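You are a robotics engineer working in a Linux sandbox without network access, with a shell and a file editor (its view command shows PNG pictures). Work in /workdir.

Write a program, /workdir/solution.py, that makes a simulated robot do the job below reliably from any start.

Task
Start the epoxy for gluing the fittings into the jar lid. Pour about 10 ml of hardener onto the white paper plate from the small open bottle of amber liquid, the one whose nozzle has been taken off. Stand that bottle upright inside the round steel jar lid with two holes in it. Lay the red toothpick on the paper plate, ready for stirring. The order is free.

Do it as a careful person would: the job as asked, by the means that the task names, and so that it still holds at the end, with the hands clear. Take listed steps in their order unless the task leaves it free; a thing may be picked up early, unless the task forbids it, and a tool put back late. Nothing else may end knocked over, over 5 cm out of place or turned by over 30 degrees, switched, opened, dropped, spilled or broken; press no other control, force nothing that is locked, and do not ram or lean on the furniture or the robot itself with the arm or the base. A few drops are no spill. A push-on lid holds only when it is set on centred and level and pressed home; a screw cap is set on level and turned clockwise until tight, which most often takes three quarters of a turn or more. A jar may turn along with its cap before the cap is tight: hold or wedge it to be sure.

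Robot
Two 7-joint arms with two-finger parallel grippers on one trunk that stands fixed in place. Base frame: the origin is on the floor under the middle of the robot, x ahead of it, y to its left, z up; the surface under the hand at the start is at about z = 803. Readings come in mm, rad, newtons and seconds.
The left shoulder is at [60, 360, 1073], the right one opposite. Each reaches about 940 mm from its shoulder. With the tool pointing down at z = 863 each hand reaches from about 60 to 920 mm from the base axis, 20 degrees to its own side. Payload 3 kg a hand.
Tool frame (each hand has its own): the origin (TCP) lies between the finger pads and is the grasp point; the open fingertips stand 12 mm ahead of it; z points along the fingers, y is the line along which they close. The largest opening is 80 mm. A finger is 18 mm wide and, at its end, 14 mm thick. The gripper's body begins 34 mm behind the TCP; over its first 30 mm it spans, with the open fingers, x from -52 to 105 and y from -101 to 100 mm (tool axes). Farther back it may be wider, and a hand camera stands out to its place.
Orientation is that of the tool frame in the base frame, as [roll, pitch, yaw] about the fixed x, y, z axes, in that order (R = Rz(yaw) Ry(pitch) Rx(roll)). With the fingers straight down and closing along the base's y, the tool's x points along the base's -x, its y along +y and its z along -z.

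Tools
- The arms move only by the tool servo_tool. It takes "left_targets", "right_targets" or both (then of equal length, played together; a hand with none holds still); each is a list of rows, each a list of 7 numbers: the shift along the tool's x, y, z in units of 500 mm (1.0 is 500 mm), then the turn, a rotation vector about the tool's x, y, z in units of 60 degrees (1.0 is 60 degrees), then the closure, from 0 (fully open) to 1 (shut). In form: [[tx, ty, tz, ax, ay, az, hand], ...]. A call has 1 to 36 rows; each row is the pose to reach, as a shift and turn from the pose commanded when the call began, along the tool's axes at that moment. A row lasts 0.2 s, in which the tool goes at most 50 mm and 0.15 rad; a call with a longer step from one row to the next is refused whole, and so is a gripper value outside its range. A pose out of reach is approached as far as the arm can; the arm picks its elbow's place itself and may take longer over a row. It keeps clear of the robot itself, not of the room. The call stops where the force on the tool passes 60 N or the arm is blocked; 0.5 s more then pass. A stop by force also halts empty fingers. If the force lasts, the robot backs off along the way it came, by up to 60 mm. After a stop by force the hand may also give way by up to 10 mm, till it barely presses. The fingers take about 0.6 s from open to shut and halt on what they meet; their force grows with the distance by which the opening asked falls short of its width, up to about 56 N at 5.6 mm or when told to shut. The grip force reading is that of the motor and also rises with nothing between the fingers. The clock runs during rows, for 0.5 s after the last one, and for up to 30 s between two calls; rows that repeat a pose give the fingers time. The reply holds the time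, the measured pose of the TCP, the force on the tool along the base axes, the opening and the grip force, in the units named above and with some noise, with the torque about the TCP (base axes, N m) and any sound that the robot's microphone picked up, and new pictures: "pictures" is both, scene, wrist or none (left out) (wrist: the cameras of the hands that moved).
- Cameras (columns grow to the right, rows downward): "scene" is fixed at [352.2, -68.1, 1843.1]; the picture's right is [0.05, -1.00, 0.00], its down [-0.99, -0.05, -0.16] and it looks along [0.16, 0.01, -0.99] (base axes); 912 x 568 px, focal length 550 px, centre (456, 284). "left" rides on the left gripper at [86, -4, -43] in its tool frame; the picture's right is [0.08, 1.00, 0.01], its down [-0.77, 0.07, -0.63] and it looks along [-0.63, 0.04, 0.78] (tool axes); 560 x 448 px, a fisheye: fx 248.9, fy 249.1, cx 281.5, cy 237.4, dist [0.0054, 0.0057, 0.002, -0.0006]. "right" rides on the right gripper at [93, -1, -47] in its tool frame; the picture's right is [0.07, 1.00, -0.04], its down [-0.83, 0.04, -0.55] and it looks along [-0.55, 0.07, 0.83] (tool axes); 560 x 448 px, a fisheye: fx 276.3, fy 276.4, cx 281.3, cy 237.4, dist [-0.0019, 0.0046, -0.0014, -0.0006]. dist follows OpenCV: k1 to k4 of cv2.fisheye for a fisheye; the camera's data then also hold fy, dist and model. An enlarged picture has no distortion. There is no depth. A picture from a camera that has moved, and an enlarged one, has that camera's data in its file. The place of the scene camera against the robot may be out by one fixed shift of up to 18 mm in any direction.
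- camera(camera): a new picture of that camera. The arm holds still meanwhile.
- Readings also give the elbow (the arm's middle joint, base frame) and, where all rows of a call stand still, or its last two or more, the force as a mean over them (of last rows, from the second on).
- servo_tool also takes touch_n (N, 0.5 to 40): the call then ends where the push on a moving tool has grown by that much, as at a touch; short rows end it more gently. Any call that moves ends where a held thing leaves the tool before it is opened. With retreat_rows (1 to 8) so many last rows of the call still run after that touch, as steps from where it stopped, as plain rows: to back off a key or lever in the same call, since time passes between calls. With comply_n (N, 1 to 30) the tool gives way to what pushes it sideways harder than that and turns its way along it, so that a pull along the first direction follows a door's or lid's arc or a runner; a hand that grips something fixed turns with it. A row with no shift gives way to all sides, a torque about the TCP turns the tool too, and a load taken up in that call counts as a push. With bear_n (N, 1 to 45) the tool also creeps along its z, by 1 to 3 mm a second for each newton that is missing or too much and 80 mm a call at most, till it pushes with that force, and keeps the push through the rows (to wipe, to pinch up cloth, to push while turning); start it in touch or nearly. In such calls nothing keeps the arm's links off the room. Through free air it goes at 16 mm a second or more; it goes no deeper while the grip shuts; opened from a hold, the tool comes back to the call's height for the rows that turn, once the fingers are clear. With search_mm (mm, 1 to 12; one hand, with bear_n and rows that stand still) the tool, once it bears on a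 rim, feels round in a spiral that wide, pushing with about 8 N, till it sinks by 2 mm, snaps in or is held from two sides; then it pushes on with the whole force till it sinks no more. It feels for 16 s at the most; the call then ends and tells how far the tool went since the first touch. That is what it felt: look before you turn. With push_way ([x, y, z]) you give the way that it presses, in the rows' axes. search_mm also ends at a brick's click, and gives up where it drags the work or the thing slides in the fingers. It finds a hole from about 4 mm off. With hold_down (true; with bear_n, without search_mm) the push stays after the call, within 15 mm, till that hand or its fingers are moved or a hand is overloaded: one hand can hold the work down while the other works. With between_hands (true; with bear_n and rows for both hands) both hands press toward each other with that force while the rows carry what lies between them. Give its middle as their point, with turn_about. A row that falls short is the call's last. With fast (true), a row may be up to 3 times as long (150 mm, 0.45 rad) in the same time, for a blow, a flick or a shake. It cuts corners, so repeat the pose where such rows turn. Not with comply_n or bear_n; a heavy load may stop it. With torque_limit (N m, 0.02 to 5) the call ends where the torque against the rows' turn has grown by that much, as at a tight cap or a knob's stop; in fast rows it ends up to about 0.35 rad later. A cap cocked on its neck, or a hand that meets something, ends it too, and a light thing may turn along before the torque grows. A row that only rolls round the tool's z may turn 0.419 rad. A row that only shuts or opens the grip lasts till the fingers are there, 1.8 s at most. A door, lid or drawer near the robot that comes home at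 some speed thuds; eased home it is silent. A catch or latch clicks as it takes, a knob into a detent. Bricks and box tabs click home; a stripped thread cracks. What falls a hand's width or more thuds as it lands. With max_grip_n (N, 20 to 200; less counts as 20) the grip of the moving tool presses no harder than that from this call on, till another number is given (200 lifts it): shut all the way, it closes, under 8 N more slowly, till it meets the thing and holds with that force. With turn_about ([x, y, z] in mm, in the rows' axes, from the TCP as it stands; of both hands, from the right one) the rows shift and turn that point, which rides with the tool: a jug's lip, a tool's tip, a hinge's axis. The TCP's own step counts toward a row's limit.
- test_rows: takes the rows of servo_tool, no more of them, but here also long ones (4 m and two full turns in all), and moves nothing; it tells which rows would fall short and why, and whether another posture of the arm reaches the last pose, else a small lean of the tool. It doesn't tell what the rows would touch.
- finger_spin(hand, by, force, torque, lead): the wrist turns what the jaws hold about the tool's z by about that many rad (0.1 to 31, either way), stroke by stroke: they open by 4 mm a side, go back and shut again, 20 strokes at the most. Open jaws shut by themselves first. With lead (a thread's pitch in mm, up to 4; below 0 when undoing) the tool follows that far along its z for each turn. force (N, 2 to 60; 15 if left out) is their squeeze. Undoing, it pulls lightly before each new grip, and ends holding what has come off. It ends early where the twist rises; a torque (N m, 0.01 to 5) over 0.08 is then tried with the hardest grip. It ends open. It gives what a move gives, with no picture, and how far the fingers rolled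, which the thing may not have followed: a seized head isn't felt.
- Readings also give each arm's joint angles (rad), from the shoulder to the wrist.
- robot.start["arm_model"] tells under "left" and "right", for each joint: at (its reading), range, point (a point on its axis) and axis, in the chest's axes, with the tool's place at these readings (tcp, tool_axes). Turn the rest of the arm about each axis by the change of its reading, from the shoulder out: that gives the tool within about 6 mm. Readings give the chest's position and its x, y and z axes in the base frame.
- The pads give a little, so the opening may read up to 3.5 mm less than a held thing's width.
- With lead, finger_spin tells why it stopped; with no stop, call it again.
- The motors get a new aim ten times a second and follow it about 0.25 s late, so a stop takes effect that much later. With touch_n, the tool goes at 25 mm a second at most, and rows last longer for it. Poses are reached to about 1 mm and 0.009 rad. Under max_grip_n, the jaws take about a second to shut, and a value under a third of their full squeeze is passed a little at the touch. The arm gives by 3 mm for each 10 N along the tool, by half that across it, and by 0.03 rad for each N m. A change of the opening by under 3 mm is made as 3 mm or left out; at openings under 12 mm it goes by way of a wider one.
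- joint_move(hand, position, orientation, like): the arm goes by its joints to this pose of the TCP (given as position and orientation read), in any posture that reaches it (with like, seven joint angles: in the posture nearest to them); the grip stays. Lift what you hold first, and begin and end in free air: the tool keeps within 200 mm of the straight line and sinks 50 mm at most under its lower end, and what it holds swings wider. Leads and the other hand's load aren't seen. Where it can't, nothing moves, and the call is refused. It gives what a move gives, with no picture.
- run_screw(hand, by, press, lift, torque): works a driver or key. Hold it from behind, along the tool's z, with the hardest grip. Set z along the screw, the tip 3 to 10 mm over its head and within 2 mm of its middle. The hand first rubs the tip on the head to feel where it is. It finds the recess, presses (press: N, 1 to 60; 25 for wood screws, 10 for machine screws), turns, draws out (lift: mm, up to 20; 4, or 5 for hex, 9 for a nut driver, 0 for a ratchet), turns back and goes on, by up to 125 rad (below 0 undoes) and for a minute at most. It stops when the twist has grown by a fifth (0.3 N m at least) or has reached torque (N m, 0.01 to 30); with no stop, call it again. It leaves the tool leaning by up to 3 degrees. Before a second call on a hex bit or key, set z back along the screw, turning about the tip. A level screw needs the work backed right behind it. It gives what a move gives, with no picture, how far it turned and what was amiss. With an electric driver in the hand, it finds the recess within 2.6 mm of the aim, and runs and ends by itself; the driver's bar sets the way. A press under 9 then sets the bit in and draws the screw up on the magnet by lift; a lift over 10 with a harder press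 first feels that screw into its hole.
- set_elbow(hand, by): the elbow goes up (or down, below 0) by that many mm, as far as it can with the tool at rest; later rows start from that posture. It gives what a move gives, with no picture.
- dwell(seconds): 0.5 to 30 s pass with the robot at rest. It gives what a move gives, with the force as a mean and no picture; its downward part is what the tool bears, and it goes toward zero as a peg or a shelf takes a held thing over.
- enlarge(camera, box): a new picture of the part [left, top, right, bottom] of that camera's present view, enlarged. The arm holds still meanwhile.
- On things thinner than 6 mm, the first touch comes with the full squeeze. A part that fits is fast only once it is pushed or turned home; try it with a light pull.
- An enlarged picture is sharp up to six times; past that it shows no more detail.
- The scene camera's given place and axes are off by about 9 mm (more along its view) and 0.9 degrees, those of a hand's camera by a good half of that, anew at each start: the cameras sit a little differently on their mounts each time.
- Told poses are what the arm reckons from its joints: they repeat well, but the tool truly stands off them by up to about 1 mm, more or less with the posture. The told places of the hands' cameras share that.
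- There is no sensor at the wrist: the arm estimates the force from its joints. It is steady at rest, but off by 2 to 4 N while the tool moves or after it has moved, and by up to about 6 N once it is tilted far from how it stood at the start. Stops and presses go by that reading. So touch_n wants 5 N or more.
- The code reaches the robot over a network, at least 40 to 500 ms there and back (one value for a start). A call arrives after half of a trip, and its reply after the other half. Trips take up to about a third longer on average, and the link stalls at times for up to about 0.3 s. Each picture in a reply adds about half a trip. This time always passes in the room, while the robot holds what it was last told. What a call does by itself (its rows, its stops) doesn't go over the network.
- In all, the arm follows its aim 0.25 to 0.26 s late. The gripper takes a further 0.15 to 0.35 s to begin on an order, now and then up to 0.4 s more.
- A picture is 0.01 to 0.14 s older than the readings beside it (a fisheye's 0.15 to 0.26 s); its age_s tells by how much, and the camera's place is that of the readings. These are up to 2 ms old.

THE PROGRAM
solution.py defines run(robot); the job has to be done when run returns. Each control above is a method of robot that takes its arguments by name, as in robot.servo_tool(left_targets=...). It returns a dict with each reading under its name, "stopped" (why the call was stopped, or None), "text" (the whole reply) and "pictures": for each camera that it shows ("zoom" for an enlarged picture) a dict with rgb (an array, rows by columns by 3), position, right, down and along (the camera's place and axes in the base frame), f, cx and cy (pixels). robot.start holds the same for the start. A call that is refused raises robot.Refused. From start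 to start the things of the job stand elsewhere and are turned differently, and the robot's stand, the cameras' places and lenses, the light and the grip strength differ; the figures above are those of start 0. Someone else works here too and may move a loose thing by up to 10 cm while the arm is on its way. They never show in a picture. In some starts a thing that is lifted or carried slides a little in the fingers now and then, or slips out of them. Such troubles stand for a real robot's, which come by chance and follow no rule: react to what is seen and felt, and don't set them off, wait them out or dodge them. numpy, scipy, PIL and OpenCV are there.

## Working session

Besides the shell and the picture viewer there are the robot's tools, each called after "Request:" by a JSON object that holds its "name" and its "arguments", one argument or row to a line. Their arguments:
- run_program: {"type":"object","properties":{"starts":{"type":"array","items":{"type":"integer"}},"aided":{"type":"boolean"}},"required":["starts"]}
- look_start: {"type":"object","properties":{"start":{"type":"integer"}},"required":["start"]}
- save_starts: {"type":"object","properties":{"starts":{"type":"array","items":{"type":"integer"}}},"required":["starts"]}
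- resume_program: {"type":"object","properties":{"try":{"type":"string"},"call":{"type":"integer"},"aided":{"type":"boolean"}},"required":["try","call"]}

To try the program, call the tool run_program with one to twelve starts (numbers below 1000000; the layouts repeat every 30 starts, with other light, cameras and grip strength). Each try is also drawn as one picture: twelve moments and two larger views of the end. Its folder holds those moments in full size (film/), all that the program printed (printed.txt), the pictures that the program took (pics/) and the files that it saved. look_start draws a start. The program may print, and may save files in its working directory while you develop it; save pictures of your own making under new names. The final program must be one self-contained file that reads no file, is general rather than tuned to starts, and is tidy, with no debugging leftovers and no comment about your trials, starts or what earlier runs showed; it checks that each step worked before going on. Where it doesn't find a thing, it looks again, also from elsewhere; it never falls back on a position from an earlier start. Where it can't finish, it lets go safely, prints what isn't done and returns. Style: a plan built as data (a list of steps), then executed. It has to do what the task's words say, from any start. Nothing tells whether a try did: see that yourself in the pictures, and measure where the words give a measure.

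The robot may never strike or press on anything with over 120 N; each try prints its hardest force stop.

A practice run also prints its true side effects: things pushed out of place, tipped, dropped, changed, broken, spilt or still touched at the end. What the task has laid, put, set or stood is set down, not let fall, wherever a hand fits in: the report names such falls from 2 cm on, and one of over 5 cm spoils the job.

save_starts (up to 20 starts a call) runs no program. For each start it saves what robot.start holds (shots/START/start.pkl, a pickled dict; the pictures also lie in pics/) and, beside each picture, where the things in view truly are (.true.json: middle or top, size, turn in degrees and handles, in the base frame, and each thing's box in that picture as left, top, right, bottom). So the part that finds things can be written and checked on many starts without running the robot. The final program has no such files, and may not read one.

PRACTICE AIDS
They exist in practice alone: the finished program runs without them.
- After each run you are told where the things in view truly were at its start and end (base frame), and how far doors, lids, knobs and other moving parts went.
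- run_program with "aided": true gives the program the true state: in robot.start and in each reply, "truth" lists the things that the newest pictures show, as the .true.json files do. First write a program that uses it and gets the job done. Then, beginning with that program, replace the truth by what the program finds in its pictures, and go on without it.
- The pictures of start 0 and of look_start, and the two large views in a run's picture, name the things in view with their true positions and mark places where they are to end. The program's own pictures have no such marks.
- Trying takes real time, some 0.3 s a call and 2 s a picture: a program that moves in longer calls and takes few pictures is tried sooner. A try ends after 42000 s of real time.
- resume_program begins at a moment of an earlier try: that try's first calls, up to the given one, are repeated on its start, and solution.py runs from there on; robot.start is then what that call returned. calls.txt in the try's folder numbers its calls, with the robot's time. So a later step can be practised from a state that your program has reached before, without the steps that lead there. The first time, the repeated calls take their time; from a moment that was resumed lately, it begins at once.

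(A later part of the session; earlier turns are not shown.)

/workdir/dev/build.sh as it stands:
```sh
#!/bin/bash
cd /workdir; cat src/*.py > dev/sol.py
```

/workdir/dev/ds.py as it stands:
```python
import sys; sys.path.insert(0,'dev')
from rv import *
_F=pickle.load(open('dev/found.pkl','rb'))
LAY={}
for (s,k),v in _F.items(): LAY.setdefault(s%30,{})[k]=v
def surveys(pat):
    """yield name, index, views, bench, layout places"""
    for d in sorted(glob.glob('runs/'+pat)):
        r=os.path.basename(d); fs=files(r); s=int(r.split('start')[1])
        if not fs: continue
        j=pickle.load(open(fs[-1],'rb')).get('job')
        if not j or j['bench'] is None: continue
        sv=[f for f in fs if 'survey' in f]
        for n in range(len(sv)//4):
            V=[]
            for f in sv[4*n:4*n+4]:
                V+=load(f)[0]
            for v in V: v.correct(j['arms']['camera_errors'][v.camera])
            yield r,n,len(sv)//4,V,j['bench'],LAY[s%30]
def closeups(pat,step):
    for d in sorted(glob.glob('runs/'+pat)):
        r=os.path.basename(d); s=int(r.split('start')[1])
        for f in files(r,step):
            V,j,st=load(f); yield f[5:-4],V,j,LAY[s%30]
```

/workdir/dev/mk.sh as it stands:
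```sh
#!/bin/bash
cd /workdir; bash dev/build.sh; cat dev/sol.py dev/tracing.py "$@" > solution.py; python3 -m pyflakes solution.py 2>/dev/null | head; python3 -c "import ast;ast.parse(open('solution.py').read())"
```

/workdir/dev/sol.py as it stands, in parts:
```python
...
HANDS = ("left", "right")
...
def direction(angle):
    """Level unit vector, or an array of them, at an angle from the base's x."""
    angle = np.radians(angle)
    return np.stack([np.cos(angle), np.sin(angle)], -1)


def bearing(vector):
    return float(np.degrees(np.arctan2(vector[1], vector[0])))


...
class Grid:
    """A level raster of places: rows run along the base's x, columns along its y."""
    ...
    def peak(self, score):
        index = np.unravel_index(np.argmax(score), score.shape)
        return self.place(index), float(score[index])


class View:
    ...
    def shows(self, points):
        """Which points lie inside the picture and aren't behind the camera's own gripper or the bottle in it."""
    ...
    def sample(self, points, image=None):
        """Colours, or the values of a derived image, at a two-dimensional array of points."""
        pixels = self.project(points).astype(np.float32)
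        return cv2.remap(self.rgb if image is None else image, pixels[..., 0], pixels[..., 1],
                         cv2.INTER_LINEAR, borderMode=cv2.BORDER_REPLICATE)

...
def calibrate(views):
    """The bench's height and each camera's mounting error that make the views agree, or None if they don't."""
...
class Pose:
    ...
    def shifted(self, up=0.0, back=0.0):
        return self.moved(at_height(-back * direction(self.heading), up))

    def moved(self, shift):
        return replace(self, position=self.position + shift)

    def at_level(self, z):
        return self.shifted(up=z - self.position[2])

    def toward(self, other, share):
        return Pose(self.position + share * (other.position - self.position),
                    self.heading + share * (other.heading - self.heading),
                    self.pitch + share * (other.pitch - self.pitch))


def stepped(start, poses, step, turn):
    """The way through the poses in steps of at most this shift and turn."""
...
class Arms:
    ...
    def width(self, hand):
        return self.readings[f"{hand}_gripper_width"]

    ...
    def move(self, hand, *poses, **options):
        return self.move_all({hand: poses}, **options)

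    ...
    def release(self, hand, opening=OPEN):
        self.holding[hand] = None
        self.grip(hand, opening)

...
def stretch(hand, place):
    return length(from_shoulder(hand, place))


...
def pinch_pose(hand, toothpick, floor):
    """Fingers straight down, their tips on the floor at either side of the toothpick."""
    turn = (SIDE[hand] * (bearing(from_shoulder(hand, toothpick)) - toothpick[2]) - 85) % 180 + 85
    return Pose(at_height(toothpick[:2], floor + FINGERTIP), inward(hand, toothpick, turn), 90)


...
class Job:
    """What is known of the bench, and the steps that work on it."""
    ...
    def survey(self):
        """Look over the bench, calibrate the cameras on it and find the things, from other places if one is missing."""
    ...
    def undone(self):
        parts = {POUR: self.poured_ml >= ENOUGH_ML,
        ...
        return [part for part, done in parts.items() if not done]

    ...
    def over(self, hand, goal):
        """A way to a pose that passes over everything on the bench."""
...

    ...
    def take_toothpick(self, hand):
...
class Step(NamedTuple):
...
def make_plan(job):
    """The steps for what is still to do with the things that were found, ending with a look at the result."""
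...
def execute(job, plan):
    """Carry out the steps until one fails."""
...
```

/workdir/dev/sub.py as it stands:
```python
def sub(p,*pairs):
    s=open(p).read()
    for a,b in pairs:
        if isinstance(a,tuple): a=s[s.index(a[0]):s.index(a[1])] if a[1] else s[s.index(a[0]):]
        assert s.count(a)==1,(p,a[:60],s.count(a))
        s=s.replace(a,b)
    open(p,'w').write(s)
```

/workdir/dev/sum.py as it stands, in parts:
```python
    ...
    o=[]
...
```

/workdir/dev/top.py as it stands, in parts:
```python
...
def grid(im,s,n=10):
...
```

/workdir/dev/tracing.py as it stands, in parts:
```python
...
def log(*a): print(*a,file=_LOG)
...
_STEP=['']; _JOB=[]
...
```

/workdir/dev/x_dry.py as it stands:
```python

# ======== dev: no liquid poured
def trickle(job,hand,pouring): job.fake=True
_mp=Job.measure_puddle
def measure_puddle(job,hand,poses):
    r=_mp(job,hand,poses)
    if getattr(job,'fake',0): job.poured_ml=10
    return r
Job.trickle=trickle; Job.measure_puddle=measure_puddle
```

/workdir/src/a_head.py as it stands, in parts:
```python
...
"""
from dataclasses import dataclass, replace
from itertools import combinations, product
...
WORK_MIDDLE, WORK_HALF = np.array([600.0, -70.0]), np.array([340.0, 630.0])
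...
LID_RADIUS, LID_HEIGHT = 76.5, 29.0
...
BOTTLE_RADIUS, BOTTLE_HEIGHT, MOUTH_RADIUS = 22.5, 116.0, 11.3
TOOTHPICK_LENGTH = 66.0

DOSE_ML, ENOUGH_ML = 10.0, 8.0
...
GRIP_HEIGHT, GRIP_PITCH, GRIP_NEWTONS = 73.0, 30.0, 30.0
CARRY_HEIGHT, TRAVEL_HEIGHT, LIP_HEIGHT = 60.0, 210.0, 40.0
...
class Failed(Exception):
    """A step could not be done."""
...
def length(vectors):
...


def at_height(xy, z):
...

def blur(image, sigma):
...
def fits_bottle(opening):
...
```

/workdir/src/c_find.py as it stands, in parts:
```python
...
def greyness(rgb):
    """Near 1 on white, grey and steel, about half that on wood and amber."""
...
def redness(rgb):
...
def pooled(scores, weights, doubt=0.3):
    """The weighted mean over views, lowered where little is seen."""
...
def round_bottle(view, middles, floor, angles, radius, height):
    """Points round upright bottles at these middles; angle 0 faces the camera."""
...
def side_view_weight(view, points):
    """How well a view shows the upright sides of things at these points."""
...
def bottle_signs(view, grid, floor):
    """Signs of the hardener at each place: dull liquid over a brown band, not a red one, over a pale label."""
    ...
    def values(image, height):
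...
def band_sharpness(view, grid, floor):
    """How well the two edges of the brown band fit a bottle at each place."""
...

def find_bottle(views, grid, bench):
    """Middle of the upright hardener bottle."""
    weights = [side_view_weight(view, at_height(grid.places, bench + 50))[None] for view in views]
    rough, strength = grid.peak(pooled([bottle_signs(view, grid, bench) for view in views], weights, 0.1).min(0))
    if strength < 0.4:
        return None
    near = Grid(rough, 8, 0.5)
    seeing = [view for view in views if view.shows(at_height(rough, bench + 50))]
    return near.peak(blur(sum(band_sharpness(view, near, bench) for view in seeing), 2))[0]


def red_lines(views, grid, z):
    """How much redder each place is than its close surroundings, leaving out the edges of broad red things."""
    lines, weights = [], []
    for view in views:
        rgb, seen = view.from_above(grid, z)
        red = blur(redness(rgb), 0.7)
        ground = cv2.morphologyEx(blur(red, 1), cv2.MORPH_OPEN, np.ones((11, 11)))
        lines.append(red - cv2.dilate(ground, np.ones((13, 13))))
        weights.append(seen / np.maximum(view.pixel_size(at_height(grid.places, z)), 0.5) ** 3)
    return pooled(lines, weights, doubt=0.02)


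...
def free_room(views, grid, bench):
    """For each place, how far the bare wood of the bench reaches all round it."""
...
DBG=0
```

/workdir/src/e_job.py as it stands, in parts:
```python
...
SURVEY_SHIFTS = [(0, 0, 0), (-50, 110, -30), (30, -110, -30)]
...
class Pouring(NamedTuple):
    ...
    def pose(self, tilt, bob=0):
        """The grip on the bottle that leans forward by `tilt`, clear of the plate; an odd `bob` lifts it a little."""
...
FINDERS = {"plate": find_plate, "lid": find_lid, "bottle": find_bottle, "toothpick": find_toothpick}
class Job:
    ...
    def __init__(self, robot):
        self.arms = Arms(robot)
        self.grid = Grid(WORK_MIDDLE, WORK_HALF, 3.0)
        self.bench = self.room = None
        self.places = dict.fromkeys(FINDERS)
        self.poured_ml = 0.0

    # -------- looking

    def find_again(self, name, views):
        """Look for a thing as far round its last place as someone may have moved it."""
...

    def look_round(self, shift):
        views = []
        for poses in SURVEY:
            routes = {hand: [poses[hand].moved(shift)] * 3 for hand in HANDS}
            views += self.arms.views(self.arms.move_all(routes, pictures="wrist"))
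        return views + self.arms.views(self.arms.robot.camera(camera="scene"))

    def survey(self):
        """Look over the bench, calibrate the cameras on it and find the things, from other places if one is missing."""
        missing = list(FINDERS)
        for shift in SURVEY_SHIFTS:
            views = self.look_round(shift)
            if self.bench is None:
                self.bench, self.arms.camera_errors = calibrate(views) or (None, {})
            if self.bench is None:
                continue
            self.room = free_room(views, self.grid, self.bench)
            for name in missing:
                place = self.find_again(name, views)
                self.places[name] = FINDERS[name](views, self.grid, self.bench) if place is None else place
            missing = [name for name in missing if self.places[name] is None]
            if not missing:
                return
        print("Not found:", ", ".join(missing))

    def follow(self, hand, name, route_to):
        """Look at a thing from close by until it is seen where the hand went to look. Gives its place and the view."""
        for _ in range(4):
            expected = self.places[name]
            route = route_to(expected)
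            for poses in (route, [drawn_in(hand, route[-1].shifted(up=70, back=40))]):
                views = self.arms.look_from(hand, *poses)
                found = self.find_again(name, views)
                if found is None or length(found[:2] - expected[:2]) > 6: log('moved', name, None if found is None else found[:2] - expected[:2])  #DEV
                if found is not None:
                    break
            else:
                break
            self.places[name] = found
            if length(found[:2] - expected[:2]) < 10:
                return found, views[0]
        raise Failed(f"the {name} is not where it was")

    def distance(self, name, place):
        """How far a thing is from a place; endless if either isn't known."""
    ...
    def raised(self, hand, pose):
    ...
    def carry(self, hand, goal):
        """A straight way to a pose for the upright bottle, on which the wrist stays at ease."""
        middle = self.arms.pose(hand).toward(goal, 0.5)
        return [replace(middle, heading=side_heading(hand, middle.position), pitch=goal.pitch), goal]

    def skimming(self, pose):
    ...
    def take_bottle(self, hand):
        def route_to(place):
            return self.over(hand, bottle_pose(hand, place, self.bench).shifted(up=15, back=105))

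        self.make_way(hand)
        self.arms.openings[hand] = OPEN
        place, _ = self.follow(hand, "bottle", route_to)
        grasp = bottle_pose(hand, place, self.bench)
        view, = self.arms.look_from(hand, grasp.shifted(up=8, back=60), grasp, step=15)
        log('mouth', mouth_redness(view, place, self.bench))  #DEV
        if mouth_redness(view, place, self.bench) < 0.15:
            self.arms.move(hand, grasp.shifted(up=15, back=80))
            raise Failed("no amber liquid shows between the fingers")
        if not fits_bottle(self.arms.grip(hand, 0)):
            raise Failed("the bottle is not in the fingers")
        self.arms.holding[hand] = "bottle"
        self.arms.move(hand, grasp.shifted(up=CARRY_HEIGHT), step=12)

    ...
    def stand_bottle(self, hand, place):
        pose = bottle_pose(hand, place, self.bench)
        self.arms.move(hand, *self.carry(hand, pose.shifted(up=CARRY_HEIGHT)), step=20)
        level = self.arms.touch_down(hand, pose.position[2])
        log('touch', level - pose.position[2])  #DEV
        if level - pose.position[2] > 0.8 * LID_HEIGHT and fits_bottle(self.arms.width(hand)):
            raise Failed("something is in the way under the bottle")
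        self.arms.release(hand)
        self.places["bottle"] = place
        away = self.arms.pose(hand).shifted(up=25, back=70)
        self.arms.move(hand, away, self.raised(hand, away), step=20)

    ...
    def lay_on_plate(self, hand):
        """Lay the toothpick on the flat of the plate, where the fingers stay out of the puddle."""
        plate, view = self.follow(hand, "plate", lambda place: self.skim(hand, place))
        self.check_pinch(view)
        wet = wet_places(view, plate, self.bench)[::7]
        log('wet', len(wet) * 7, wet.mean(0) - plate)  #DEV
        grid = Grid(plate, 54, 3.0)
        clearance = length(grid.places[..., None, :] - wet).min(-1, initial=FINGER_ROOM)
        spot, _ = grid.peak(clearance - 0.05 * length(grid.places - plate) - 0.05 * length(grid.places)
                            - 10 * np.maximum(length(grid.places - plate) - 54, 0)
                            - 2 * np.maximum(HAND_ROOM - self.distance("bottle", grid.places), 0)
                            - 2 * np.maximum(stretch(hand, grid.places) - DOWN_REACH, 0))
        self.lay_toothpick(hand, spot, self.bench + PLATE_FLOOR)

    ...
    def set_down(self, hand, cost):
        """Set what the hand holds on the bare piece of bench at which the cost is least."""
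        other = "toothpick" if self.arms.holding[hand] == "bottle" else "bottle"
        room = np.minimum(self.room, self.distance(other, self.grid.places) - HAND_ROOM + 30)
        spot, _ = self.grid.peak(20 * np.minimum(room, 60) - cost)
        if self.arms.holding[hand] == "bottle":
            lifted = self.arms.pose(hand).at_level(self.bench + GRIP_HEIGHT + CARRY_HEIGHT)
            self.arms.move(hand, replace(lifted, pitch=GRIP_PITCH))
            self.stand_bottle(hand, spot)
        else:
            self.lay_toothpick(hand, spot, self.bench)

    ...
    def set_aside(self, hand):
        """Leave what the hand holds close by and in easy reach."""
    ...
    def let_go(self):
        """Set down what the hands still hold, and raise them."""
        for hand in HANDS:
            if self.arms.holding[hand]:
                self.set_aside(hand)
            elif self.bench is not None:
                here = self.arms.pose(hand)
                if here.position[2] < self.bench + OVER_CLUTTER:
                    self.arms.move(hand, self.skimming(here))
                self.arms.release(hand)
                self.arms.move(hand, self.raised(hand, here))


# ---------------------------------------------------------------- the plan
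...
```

View /tmp/m.png

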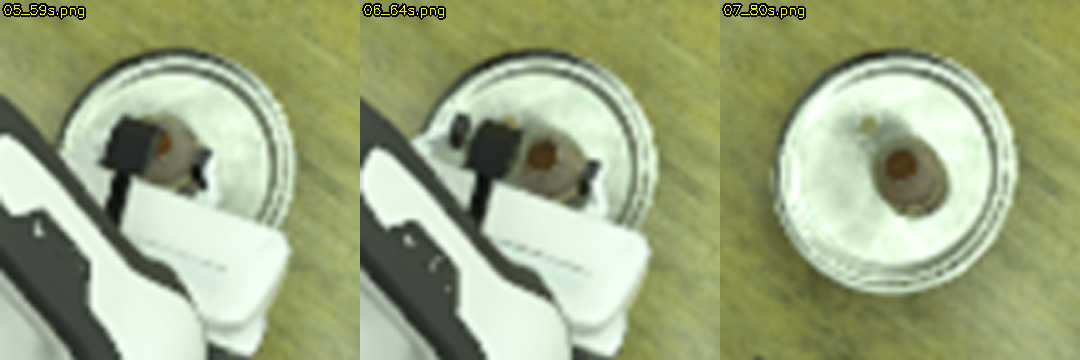

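```bash
cd /workdir && python3 - <<'E'
import sys; sys.path.insert(0,'dev')
from sub import sub
sub('src/a_head.py',("TOOTHPICK_LENGTH = 66.0\n","LABEL_PALENESS = {5: 0.0, 9: -0.5, 12: -0.3, 15: 0.4, 41: 0.6, 45: -0.8, 52: -1.0, 57: 0.0}  # by height\nTOOTHPICK_LENGTH = 66.0\n"),
("from dataclasses","from collections import deque\nfrom dataclasses"))
sub('src/c_find.py',(("def find_bottle","def red_lines"),'''def label_match(view, middle, floor):
    """How well greyness, light and lack of red each follow the label's stripes up a bottle at this place."""
    heights = np.arange(6.0, 64)
    pattern = np.interp(heights, list(LABEL_PALENESS), list(LABEL_PALENESS.values()))
    pattern = (pattern - pattern.mean()) / pattern.std()
    middles = np.tile(middle, (len(heights), 1))
    rgb = view.sample(np.array(round_bottle(view, middles, floor, range(-70, 71, 10), BOTTLE_RADIUS, heights)))
    strips = np.reshape([greyness(rgb), np.log(rgb.mean(-1) + 15) / 2, -2 * redness(rgb)], (3, 5, 3, -1)).mean(2)
    return ((strips * pattern).mean(-1) / np.hypot(strips.std(-1), 0.02)).mean(1)


def find_bottle(views, grid, bench):
    """Middle of the upright hardener bottle."""
    weights = [side_view_weight(view, at_height(grid.places, bench + 50))[None] for view in views]
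    score = pooled([bottle_signs(view, grid, bench) for view in views], weights, 0.1).min(0)
    best, best_strength = None, 0.15
    for _ in range(6):
        rough, signs = grid.peak(score)
        if signs < 0.25:
            break
        score[length(grid.places - rough) < 30] = 0
        near = Grid(rough, 8, 0.5)
        seeing = [view for view in views if view.shows(at_height(rough, bench + 50))]
        middle, _ = near.peak(blur(sum(band_sharpness(view, near, bench) for view in seeing), 2))
        strength = signs * pooled([label_match(view, middle, bench) for view in views],
                                  [[side_view_weight(view, at_height(middle, bench + 50))] for view in views]).min()
        if DBG: print('  bottle',middle,round(signs,2),round(strength,2))
        if strength > best_strength:
            best, best_strength = middle, strength
    return best


'''))
sub('src/e_job.py',
("        self.poured_ml = 0.0\n","        self.poured_ml = 0.0\n        self.shifts = deque(SURVEY_SHIFTS)\n"),
("    def look_round(self, shift):","    def look_round(self):"),
("poses[hand].moved(shift)","poses[hand].moved(self.shifts[0])"),
(("        for shift in SURVEY_SHIFTS:","    def follow("),'''        for _ in SURVEY_SHIFTS:
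            views = self.look_round()
            if self.bench is None:
                self.bench, self.arms.camera_errors = calibrate(views) or (None, {})
            if self.bench is not None:
                self.room = free_room(views, self.grid, self.bench)
                for name in missing:
                    place = self.find_again(name, views)
                    self.places[name] = FINDERS[name](views, self.grid, self.bench) if place is None else place
            missing = [name for name in missing if self.places[name] is None]
            if not missing:
                return
            self.shifts.rotate()
        print("Not found:", ", ".join(missing))

'''),
('''        raise Failed(f"the {name} is not where it was")''','''        self.places[name] = None
        self.shifts.rotate()
        raise Failed(f"the {name} is not where it was")'''),
("self.bench) < 0.15:","self.bench) < 0.1:"),
("grasp.shifted(up=CARRY_HEIGHT), step=12)","grasp.shifted(up=CARRY_HEIGHT), step=6)"),
('''        self.arms.move(hand, *self.carry(hand, pose.shifted(up=CARRY_HEIGHT)), step=20)
''','''        sag = 0 if fits_bottle(self.arms.width(hand)) else BOTTLE_HEIGHT - GRIP_HEIGHT
        if length((self.arms.pose(hand).position - pose.position)[:2]) > 10:
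            above = pose.shifted(up=CARRY_HEIGHT + sag)
            upright = replace(self.arms.pose(hand).at_level(above.position[2]), pitch=GRIP_PITCH)
            self.arms.move(hand, upright, *self.carry(hand, above), step=20)
'''),
("> 0.8 * LID_HEIGHT and fits_bottle(self.arms.width(hand)):","> 0.8 * LID_HEIGHT + sag:"),
('''        middle = self.arms.pose(hand).toward(goal, 0.5)
''','''        middle = self.arms.pose(hand).toward(goal, 0.5)
        middle = middle.at_level(max(middle.position[2], goal.position[2]))
'''),
('''        self.arms.move(hand, away, self.raised(hand, away), step=20)''','''        self.arms.move(hand, *stepped(self.arms.pose(hand), [away], 6, 1), self.raised(hand, away))'''),
('''            lifted = self.arms.pose(hand).at_level(self.bench + GRIP_HEIGHT + CARRY_HEIGHT)
            self.arms.move(hand, replace(lifted, pitch=GRIP_PITCH))
''',''),
('''            if self.arms.holding[hand]:
                self.set_aside(hand)
            elif self.bench is not None:
                here = self.arms.pose(hand)
''','''            here = self.arms.pose(hand)
            if self.arms.holding[hand] == "bottle" and self.distance("bottle", here.position) < 10:
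                self.stand_bottle(hand, self.places["bottle"])
            elif self.arms.holding[hand]:
                self.set_aside(hand)
            elif self.bench is not None:
'''),
("log('wet', len(wet) * 7, wet.mean(0) - plate)","log('wet', len(wet) * 7)"))
E
bash dev/build.sh; cat > dev/t_all.py <<'E'
import sys; sys.path.insert(0,'dev')
from ds import *
G=Grid(WORK_MIDDLE,WORK_HALF,3.); bad=0;cnt=0
for pat in sys.argv[1:]:
  for r,n,N,V,z,L in surveys(pat):
    if n: continue
    o=[]
    for k,f in zip('plbt',FINDERS.values()):
        q=f(V,G,z); o.append(999 if q is None else length(q[:2]-L[k][:2]))
    cnt+=1
    if max(o)>7: print(r,np.array(o))
print(cnt)
E
python3 dev/t_all.py '017_*' '021_*' '022_*'; python3 dev/pm.py /tmp/m.png 4 330 $(for s in 113 115 116 118 120 121 122 123; do ls runs/022_start$s/d*lay_on*.pkl | tail -1; done)
```

```text
34
```

View /tmp/m.png

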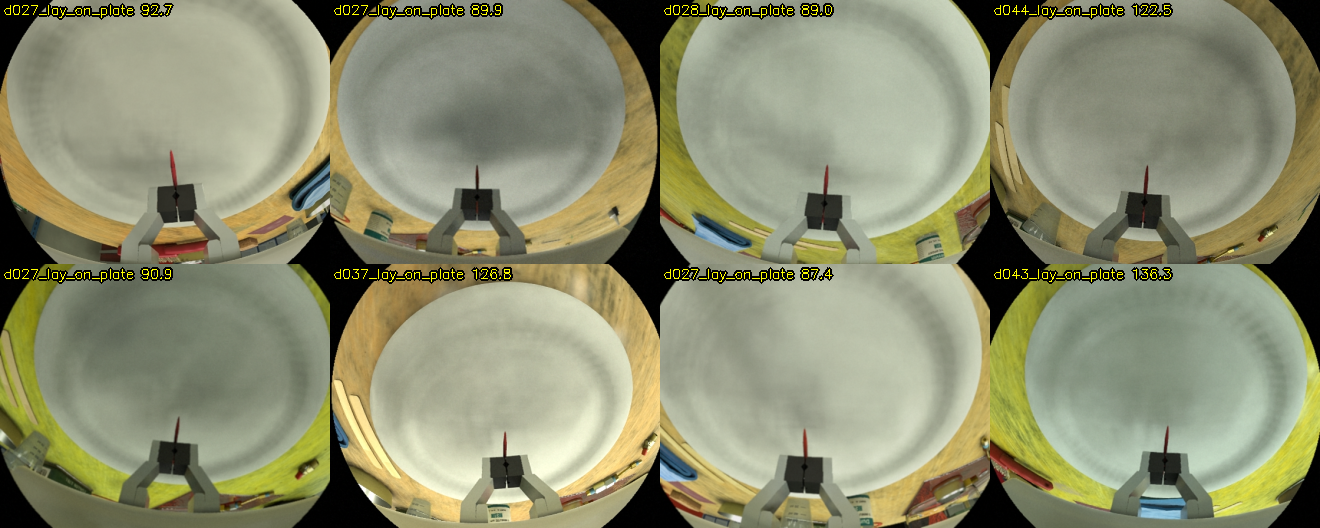

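```bash
cd /workdir && cat > dev/x_awk.py <<'E'

# ======== dev: awkward scenarios
_SC={(430,-241):'rimT',(723,162):'nearlid',(366,-551):'rimR',(526,-505):'inlid',(463,-232):'stale0',(733,93):'stale1',(506,-377):'stale2',(374,-428):'lidwall',(433,-128):'late',(534,-327):'stale3'}
_run0=_run
def _drop(job,place,angle,floor=0):
    t=job.places['toothpick']; hand=min(HANDS,key=lambda h:max(stretch(h,t),stretch(h,place)))
    job.take_toothpick(hand); job.arms.move(hand,*job.over(hand,pinch_pose(hand,np.append(place,angle),job.bench).shifted(up=85)))
    job.arms.move(hand,job.arms.pose(hand).at_level(job.bench+12+floor)); job.arms.release(hand,8); job.arms.move(hand,job.raised(hand,job.arms.pose(hand)))
def _run(robot):
    job=Job(robot); job.survey(); P=job.places
    sc=_SC[min(_SC,key=lambda k:length(P['lid']-k))]; print(sc)
    a=bearing(P['toothpick'][:2]-P['plate']); b=bearing(P['toothpick'][:2]-P['lid'])
    if sc=='rimT': _drop(job,P['plate']+134*direction(a),a+90,22)
    if sc=='rimR': _drop(job,P['plate']+134*direction(a),a,24)
    if sc=='nearlid': _drop(job,P['lid']+115*direction(b),b+40,32)
    if sc=='lidwall': _drop(job,P['lid']+88*direction(b),b+90,32)
    if sc=='inlid': _drop(job,P['lid']+50*direction(b),b+90,32)
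    if sc=='late': _drop(job,P['plate']+112*direction(a),a+70,24)
    if sc.startswith('stale'):
        k=int(sc[-1]); fo=Job.follow; seen=[]
        job.shifts.rotate(1+k%2); job.survey()
        def follow(job,hand,name,route_to):
            if _STEP[-1] not in seen:
                seen.append(_STEP[-1]); p=job.places[name].copy(); p[:2]+=95*direction(90*k+70*len(seen)); job.places[name]=p
            return fo(job,hand,name,route_to)
        Job.follow=follow
    else: job.survey()
    for _ in range(4):
        if not execute(job, make_plan(job)): execute(job, [Step(Job.let_go), Step(Job.survey)])
        if not job.undone(): return
    print('Not done',job.undone())
E
bash dev/mk.sh dev/x_dry.py dev/x_awk.py
```

```text
(no output)
```

Request:
{"name": "run_program", "arguments": {
  "starts": [0,3,6,9,11,12,19,21,24,25],
  "aided": true
}}

```text
start 0: the program ran to its end; ended at 172 s after 50 calls; force stops 0; side effects: none; picture: runs/023_start0/film.png
truly, at the start (base frame, mm): 
truly, at the end (base frame, mm): 
truly, parts that move: red valve lever turns from 90 (shut) to 0 (open) degrees: 24 at the start, 24 to 24 on the way, 24 at the end
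rimT

start 3: the program ran to its end; ended at 203 s after 63 calls; force stops 0; side effects: none; picture: runs/023_start3/film.png
truly, at the start (base frame, mm): 
truly, at the end (base frame, mm): 
truly, parts that move: red valve lever turns from 90 (shut) to 0 (open) degrees: 24 at the start, 24 to 24 on the way, 24 at the end
nearlid

start 6: the program ran to its end; ended at 232 s after 73 calls; force stops 0; side effects: none; picture: runs/023_start6/film.png
truly, at the start (base frame, mm): 
truly, at the end (base frame, mm): 
truly, parts that move: red valve lever turns from 90 (shut) to 0 (open) degrees: 24 at the start, 24 to 24 on the way, 24 at the end
rimR
stand_in_lid failed: something is in the way under the bottle
let_go failed: something is in the way under the bottle
take_bottle failed: the bottle left the fingers

start 9: the program ran to its end; ended at 366 s after 120 calls; force stops 1, the hardest at 60 N; side effects: red toothpick was let fall 3 cm into its place; picture: runs/023_start9/film.png
truly, at the start (base frame, mm): epoxy hardener bottle middle [545.0, 375.0, 848.0], turned 9.0 degrees; paper plate middle [746.0, -66.0, 800.0], turned -71.0 degrees; steel jar lid middle [526.0, -505.0, 805.0], turned -90.0 degrees; red toothpick middle [521.0, 70.0, 791.0], turned -107.0 degrees; hardener tip cap middle [558.0, 243.0, 802.0], turned -89.0 degrees; hardener nozzle middle [557.0, 264.0, 811.0], turned -89.0 degrees; blue shop towel middle [771.0, -345.0, 802.0], its own corners [[709.0, -286.0, 793.0], [705.0, -297.0, 798.0], [690.0, -308.0, 800.0], [709.0, -286.0, 808.0]], 29% lying open; blue toothpick middle [640.0, 308.0, 791.0], turned -137.0 degrees; wooden mixing stick middle [814.0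, -208.0, 791.0], turned 4.0 degrees; wooden mixing stick middle [830.0, -234.0, 791.0], turned -3.0 degrees; green toothpick middle [720.0, 324.0, 791.0], turned -58.0 degrees; brass ball valve middle [785.0, 237.0, 798.0], turned -89.0 degrees; red valve lever middle [797.0, 224.0, 803.0], turned to 24.0 degrees (shut 90.0, open 0.0); resin tip cap middle [900.0, 21.0, 929.0], turned -158.0 degrees; resin nozzle middle [900.0, 21.0, 915.0], turned -158.0 degrees
truly, at the end (base frame, mm): 
truly, parts that move: red valve lever turns from 90 (shut) to 0 (open) degrees: 24 at the start, 24 to 24 on the way, 24 at the end
inlid
Not found: toothpick
take_bottle failed: the bottle left the fingers
survey failed: the left hand fell short of its aim
take_bottle failed: the bottle left the fingers
survey failed: the left hand fell short of its aim
survey failed: the left hand fell short of its aim
take_toothpick failed: the toothpick is not in the fingers
Not done ['stand the bottle in the lid', 'lay the toothpick on the plate']

start 11: the program crashed; ended at 25 s after 6 calls; force stops 0; side effects: none; picture: runs/023_start11/film.png
truly, at the start (base frame, mm): epoxy hardener bottle middle [447.0, 2.0, 849.0], turned -62.0 degrees; paper plate middle [723.0, 23.0, 801.0], turned -104.0 degrees; steel jar lid middle [463.0, -232.0, 806.0], turned -109.0 degrees; red toothpick middle [634.0, 191.0, 792.0], turned 78.0 degrees; blue shop towel middle [722.0, -288.0, 802.0], its own corners [[662.0, -227.0, 794.0], [658.0, -238.0, 799.0], [642.0, -248.0, 801.0], [663.0, -227.0, 809.0]], 29% lying open; wooden mixing stick middle [769.0, -185.0, 792.0], turned -3.0 degrees; hardener tip cap middle [531.0, 307.0, 802.0], turned -91.0 degrees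; hardener nozzle middle [532.0, 328.0, 812.0], turned -91.0 degrees; wooden mixing stick middle [821.0, -162.0, 792.0], turned -14.0 degrees; blue toothpick middle [613.0, 356.0, 792.0], turned -118.0 degrees; steel solvent dish middle [881.0, -304.0, 807.0], turned -42.0 degrees; green toothpick middle [639.0, 378.0, 792.0], turned -51.0 degrees; small mixing cup middle [880.0, -126.0, 817.0], turned -81.0 degrees; hand brush middle [645.0, -564.0, 809.0], turned -42.0 degrees; brass ball valve middle [758.0, 293.0, 799.0], turned -91.0 degrees; red valve lever middle [770.0, 280.0, 804.0], turned to 24.0 degrees (shut 90.0, open 0.0)
truly, at the end (base frame, mm): epoxy hardener bottle middle [447.0, 2.0, 849.0], turned -62.0 degrees; paper plate middle [723.0, 23.0, 801.0], turned -104.0 degrees; steel jar lid middle [463.0, -232.0, 806.0], turned -109.0 degrees; red toothpick middle [634.0, 191.0, 792.0], turned 78.0 degrees; blue shop towel middle [722.0, -288.0, 802.0], its own corners [[662.0, -227.0, 794.0], [658.0, -238.0, 799.0], [642.0, -248.0, 801.0], [663.0, -227.0, 809.0]], 29% lying open; resin tip cap middle [900.0, -18.0, 930.0], turned -88.0 degrees; resin nozzle middle [900.0, -18.0, 916.0], turned -88.0 degrees; wooden mixing stick middle [769.0, -185.0, 792.0], turned -3.0 degrees; steel solvent dish middle [881.0, -304.0, 807.0], turned -42.0 degrees; epoxy resin bottle middle [900.0, -18.0, 849.0], turned -88.0 degrees; wooden mixing stick middle [821.0, -162.0, 792.0], turned -14.0 degrees; small mixing cup middle [880.0, -126.0, 817.0], turned -81.0 degrees; fresh sandpaper middle [903.0, -447.0, 791.0], its own corners [[829.0, -395.0, 791.0], [838.0, -509.0, 791.0], [977.0, -498.0, 791.0], [968.0, -384.0, 791.0]], 100% lying open; red valve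 lever middle [770.0, 280.0, 804.0], turned to 24.0 degrees (shut 90.0, open 0.0); hand brush middle [645.0, -564.0, 809.0], turned -42.0 degrees; brass ball valve middle [758.0, 293.0, 799.0], turned -91.0 degrees
truly, parts that move: red valve lever turns from 90 (shut) to 0 (open) degrees: 24 at the start, 24 to 24 on the way, 24 at the end
stale0
Traceback (most recent call last):
  File "solution.py", line 1125, in run
    def run(robot): _run(_Spy(robot))
                    ~~~~^^^^^^^^^^^^^
  File "solution.py", line 1155, in _run
    job.shifts.rotate(1+k%2); job.survey()
                              ~~~~~~~~~~^^
  File "solution.py", line 1116, in g
    try: r=f(job,*a,**k)
           ~^^^^^^^^^^^^
  File "solution.py", line 755, in survey
    views = self.look_round()
  File "solution.py", line 748, in look_round
    views += self.arms.views(self.arms.move_all(routes, pictures="wrist"))
                             ~~~~~~~~~~~~~~~~~~^^^^^^^^^^^^^^^^^^^^^^^^^^
  File "solution.py", line 599, in move_all
    raise Failed(f"the {hand} hand fell short of its aim")
<run_path>.Failed: the left hand fell short of its aim

start 12: the program ran to its end; ended at 184 s after 61 calls; force stops 0; side effects: none; picture: runs/023_start12/film.png
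truly, at the start (base frame, mm): 
truly, at the end (base frame, mm): 
truly, parts that move: red valve lever turns from 90 (shut) to 0 (open) degrees: 24 at the start, 24 to 24 on the way, 24 at the end
stale1
stand_in_lid failed: the lid is not where it was

start 19: the program ran to its end; ended at 172 s after 54 calls; force stops 0; side effects: none; picture: runs/023_start19/film.png
truly, at the start (base frame, mm): epoxy hardener bottle middle [416.0, 340.0, 852.0], turned -101.0 degrees; paper plate middle [743.0, -77.0, 804.0], turned -76.0 degrees; steel jar lid middle [506.0, -377.0, 809.0], turned 64.0 degrees; red toothpick middle [457.0, -31.0, 796.0], turned -17.0 degrees; blue shop towel middle [743.0, -360.0, 806.0], its own corners [[682.0, -299.0, 797.0], [678.0, -310.0, 803.0], [662.0, -320.0, 804.0], [683.0, -299.0, 813.0]], 29% lying open; wooden mixing stick middle [790.0, -257.0, 795.0], turned -3.0 degrees; hardener nozzle middle [551.0, 256.0, 815.0], turned -91.0 degrees; hardener tip cap middle [551.0, 235.0, 806.0], turned -91.0 degrees; wooden mixing stick middle [790.0, -225.0, 795.0], turned 2.0 degrees; green toothpick middle [683.0, 321.0, 796.0], turned -145.0 degrees; resin tip cap middle [904.0, -15.0, 934.0], turned -107.0 degrees; resin nozzle middle [904.0, -15.0, 920.0], turned -107.0 degrees; steel solvent dish middle [916.0, -328.0, 811.0], turned -113.0 degrees; brass ball valve middle [778.0, 221.0, 803.0], turned -91.0 degrees; red valve lever middle [789.0, 208.0, 807.0], turned to 24.0 degrees (shut 90.0, open 0.0)
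truly, at the end (base frame, mm): 
truly, parts that move: red valve lever turns from 90 (shut) to 0 (open) degrees: 24 at the start, 24 to 24 on the way, 24 at the end
stale2
lay_on_plate failed: the toothpick left the fingers
survey failed: the left hand fell short of its aim
take_toothpick failed: the toothpick is not where it was

start 21: the program ran to its end; ended at 259 s after 95 calls; force stops 1, the hardest at 60 N; side effects: none; picture: runs/023_start21/film.png
truly, at the start (base frame, mm): 
truly, at the end (base frame, mm): 
truly, parts that move: red valve lever turns from 90 (shut) to 0 (open) degrees: 24 at the start, 24 to 24 on the way, 24 at the end
lidwall
take_toothpick failed: the toothpick is not in the fingers
take_toothpick failed: the toothpick is not in the fingers
take_toothpick failed: the toothpick is not in the fingers
take_toothpick failed: the move was stopped: stopped in row 2 (right hand): the force on the tool passed its limit at 60 N (the readings are from after the stop); the commanded pose is now the measured one
Not done ['stand the bottle in the lid', 'lay the toothpick on the plate']

start 24: the program ran to its end; ended at 116 s after 38 calls; force stops 0; side effects: none; picture: runs/023_start24/film.png
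truly, at the start (base frame, mm): 
truly, at the end (base frame, mm): 
truly, parts that move: red valve lever turns from 90 (shut) to 0 (open) degrees: 24 at the start, 24 to 24 on the way, 24 at the end
late

start 25: the program ran to its end; ended at 228 s after 71 calls; force stops 0; side effects: none; picture: runs/023_start25/film.png
truly, at the start (base frame, mm): epoxy hardener bottle middle [473.0, -22.0, 848.0], turned 50.0 degrees; paper plate middle [738.0, -81.0, 800.0], turned -86.0 degrees; steel jar lid middle [534.0, -327.0, 805.0], turned 80.0 degrees; red toothpick middle [624.0, 141.0, 791.0], turned 76.0 degrees; hardener tip cap middle [577.0, 218.0, 801.0], turned -92.0 degrees; hardener nozzle middle [578.0, 239.0, 811.0], turned -92.0 degrees; brass ball valve middle [803.0, 202.0, 798.0], turned -92.0 degrees; red valve lever middle [815.0, 188.0, 803.0], turned to 24.0 degrees (shut 90.0, open 0.0); green toothpick middle [694.0, 343.0, 791.0], turned -93.0 degrees; blue toothpick middle [750.0, 297.0, 791.0], turned -32.0 degrees; blue shop towel middle [761.0, -379.0, 802.0], its own corners [[701.0, -317.0, 793.0], [697.0, -328.0, 798.0], [681.0, -338.0, 800.0], [702.0, -317.0, 808.0]], 29% lying open; wooden mixing stick middle [777.0, -281.0, 791.0], turned -6.0 degrees
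truly, at the end (base frame, mm): 
truly, parts that move: red valve lever turns from 90 (shut) to 0 (open) degrees: 24 at the start, 24 to 24 on the way, 24 at the end
stale3
stand_in_lid failed: the lid is not where it was
survey failed: the left hand fell short of its aim
```

```bash
cd /workdir && python3 dev/sum.py 023 | sed 's/| ml 0.00 //g' | cut -c1-700
```

```text
023_start0 | S | held 0.74 | S | mouth 0.31 | touch 2.42 | held 0.54 | moved plate [12.1 -6.3] | held 0.50 | S
023_start3 | S | held 0.72 | S | mouth 0.27 | ml 0.20 | ml 0.13 | touch 0.03 | held 0.81 | held 0.86 | S | mouth 0.25 | touch 1.83 | S
023_start6 | S | held 0.86 | S | mouth 0.28 | touch 26.42 | stand_bottle FAILED Failed('something is in the way under the bottle') | stand_in_lid FAILED Failed('something is in the way under the bottle') | touch 24.22 | stand_bottle FAILED Failed('something is in the way under the bottle') | let_go FAILED Failed('something is in the way under the bottle') | take_bottle FAILED Failed('the bottle left the fingers') | S | mouth 0.31 | touch 1.82 | held 0.71 | held 0.76 | S
023_start9 | S | held 0.73 | S | mouth 0.22 | take_bottle FAILED Failed('the bottle left the fingers') | S | survey FAILED Failed('the left hand fell short of its aim') | mouth 0.42 | take_bottle FAILED Failed('the bottle left the fingers') | S | survey FAILED Failed('the left hand fell short of its aim') | mouth 0.22 | touch -0.02 | mouth 0.28 | touch 2.58 | S | survey FAILED Failed('the left hand fell short of its aim') | S | mouth 0.33 | touch -1.52 | held 0.01 | take_toothpick FAILED Failed('the toothpick is not in the fingers') | S
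023_start11 | S | S | survey FAILED Failed('the left hand fell short of its aim')
023_start12 | S | S | moved bottle [ 91. -32.] | mouth 0.29 | moved plate [61.7 75.7] | moved lid None | moved lid None | stand_in_lid FAILED Failed('the lid is not where it was') | touch 0.18 | S | mouth 0.27 | touch 1.08 | moved toothpick [-93.3 -15.9] | held 0.88 | moved plate [-15.7 -90.3] | held 0.90 | S
023_start19 | S | S | moved bottle [33.5 89. ] | mouth 0.29 | moved plate [-70.7  58.3] | moved lid [-82.  -47.5] | touch 3.20 | moved toothpick [ 16.1 -92.9] | held 0.71 | lay_on_plate FAILED Failed('the toothpick left the fingers') | S | survey FAILED Failed('the left hand fell short of its aim') | moved toothpick None | moved toothpick None | take_toothpick FAILED Failed('the toothpick is not where it was') | S
023_start21 | S | held 0.85 | S | mouth 0.32 | touch 0.16 | held 0.02 | take_toothpick FAILED Failed('the toothpick is not in the fingers') | S | held 0.03 | take_toothpick FAILED Failed('the toothpick is not in the fingers') | S | held 0.03 | take_toothpick FAILED Failed('the toothpick is not in the fingers') | S | take_toothpick FAILED Failed('the move was stopped: stopped in row 2 (right hand): the force on the tool passed its limit at 60 N  | S
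023_start24 | S | held 0.74 | S | mouth 0.26 | touch 2.11 | S
023_start25 | S | S | moved bottle [-87.   31.5] | mouth 0.29 | moved plate [-58.  -72.9] | moved lid None | moved lid None | stand_in_lid FAILED Failed('the lid is not where it was') | touch 0.64 | S | mouth 0.30 | touch 2.44 | moved toothpick [93.2 17. ] | held 0.79 | moved plate [15.3 88.3] | held 0.78 | S | survey FAILED Failed('the left hand fell short of its aim') | S
```

```bash
cd /workdir && wc -l src/*.py && cat src/d_arms.py
```

```text
   71 src/a_head.py
  149 src/b_view.py
  270 src/c_find.py
  155 src/d_arms.py
  441 src/e_job.py
 1086 total
# ---------------------------------------------------------------- moving

@dataclass(frozen=True, eq=False)
class Pose:
    """A place of the TCP with the jaws level; the fingers point along `heading`, lowered by `pitch`."""
    position: np.ndarray
    heading: float
    pitch: float

    @property
    def axes(self):
        ahead = at_height(direction(self.heading), 0.0)
        cos, sin = direction(self.pitch)
        x, z = ahead * sin + UP * cos, ahead * cos - UP * sin
        return np.column_stack([x, np.cross(z, x), z])

    def shifted(self, up=0.0, back=0.0):
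        return self.moved(at_height(-back * direction(self.heading), up))

    def moved(self, shift):
        return replace(self, position=self.position + shift)

    def at_level(self, z):
        return self.shifted(up=z - self.position[2])

    def toward(self, other, share):
        return Pose(self.position + share * (other.position - self.position),
                    self.heading + share * (other.heading - self.heading),
                    self.pitch + share * (other.pitch - self.pitch))


def stepped(start, poses, step, turn):
    """The way through the poses in steps of at most this shift and turn."""
    way = []
    for goal in poses:
        count = int(np.ceil(max(length(goal.position - start.position) / step,
                                np.hypot(goal.heading - start.heading, goal.pitch - start.pitch) / turn, 1)))
        way += [start.toward(goal, (i + 1) / count) for i in range(count)]
        start = goal
    return way


class Arms:
    """The robot's controls in terms of poses in the base frame."""
    MOST_ROWS, ROW_SECONDS = 36, 0.2

    def __init__(self, robot):
        self.robot = robot
        self.readings = dict(robot.start)
        self.headings = {hand: -SIDE[hand] * 120.0 for hand in HANDS}
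        self.openings = dict.fromkeys(HANDS, OPEN)
        self.holding = dict.fromkeys(HANDS)
        self.camera_errors = {}

    def frame(self, hand):
        return (np.array(self.readings[f"{hand}_position"], float),
                Rotation.from_euler("xyz", self.readings[f"{hand}_orientation"]).as_matrix())

    def pose(self, hand):
        position, axes = self.frame(hand)
        heading = (bearing(axes[:, 1]) + 270 - self.headings[hand]) % 360 - 180 + self.headings[hand]
        return Pose(position, heading, bearing([axes[2, 0], -axes[2, 2]]))

    def width(self, hand):
        return self.readings[f"{hand}_gripper_width"]

    def has_lost(self, hand):
        felt = "left the tool" in (self.readings["stopped"] or "")
        if self.holding[hand] != "bottle":
            return felt
        squeezing = self.readings[f"{hand}_grasp_force"] > 5 and self.width(hand) > MOUTH_RADIUS
        return (felt or not fits_bottle(self.width(hand))) and not squeezing

    def views(self, reply):
        return [View(camera, picture, self.camera_errors.get(camera, np.zeros(6)),
                     (*self.frame(camera), self.width(camera)) if camera in HANDS else None)
                for camera, picture in reply["pictures"].items()]

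    def rows(self, hand, poses, start=None):
        position, axes = self.frame(hand) if start is None else (start.position, start.axes)
        return [[*((pose.position - position) @ axes / 500).tolist(),
                 *(Rotation.from_matrix(axes.T @ pose.axes).as_rotvec(degrees=True) / 60).tolist(),
                 1 - self.openings[hand] / OPEN] for pose in poses]

    def servo(self, rows, **options):
        reply = self.robot.servo_tool(**{f"{hand}_targets": rows[hand] for hand in rows}, **options)
        self.readings.update(reply)
        for hand in rows:
            if self.holding[hand] and self.has_lost(hand):
                thing, self.holding[hand] = self.holding[hand], None
                raise Failed(f"the {thing} left the fingers")
        return reply

    def move_all(self, routes, step=35.0, turn=7.5, **options):
        """Take each hand through its poses, the hands together."""
        ways = {hand: stepped(self.pose(hand), poses, step, turn) for hand, poses in routes.items()}
        count = max(map(len, ways.values()))
        for first in range(0, count, self.MOST_ROWS):
            parts = {hand: [way[min(i, len(way) - 1)] for i in range(first, min(first + self.MOST_ROWS, count))]
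                     for hand, way in ways.items()}
            reply = self.servo({hand: self.rows(hand, part) for hand, part in parts.items()},
                               **(options if first + self.MOST_ROWS >= count else {}))
            self.headings.update({hand: part[len(part) // 2].heading for hand, part in parts.items()})
            if reply["stopped"]:
                raise Failed(f"the move was stopped: {reply['stopped']}")
            for hand, part in parts.items():
                position, axes = self.frame(hand)
                if length(position - part[-1].position) > 6 or np.abs(axes - part[-1].axes).max() > 0.06:
                    raise Failed(f"the {hand} hand fell short of its aim")
        return reply

    def move(self, hand, *poses, **options):
        return self.move_all({hand: poses}, **options)

    def look_from(self, hand, *poses, **options):
        """Go through the poses, come to rest and take the hand's picture."""
        return self.views(self.move(hand, *poses, poses[-1], poses[-1], pictures="wrist", **options))

    def nudge(self, hand, start, goal):
        """Change the hand's pose by the small difference between two poses and take its picture."""
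        reply = self.servo({hand: self.rows(hand, [goal], start)}, pictures="wrist")
        if reply["stopped"]:
            raise Failed(f"the move was stopped: {reply['stopped']}")
        return self.views(reply)

    def reaches(self, hand, *poses):
        rows = self.rows(hand, stepped(self.pose(hand), poses, 150, 30))
        try:
            return "fall short" not in self.robot.test_rows(**{f"{hand}_targets": rows})["text"]
        except self.robot.Refused:
            return False

    def grip(self, hand, opening):
        self.openings[hand] = opening
        self.servo({hand: [[0.0] * 6 + [1 - opening / OPEN]] * 3}, max_grip_n=GRIP_NEWTONS)
        return self.width(hand)

    def release(self, hand, opening=OPEN):
        self.holding[hand] = None
        self.grip(hand, opening)

    def touch_down(self, hand, z):
        """Sink slowly until the hand or its load bears on something. A touch above z counts only if it repeats."""
        last_touch = np.inf
        for _ in range(5):
            start = self.pose(hand)
            way = stepped(start, [start.at_level(z - 14)], 1.2, 1)[:self.MOST_ROWS]
            if self.servo({hand: self.rows(hand, way)}, touch_n=6)["stopped"]:
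                level = self.pose(hand).position[2]
                if level < z + 3 or abs(level - last_touch) < 2:
                    return level
                last_touch = level
        raise Failed("nothing was felt under the hand")
```

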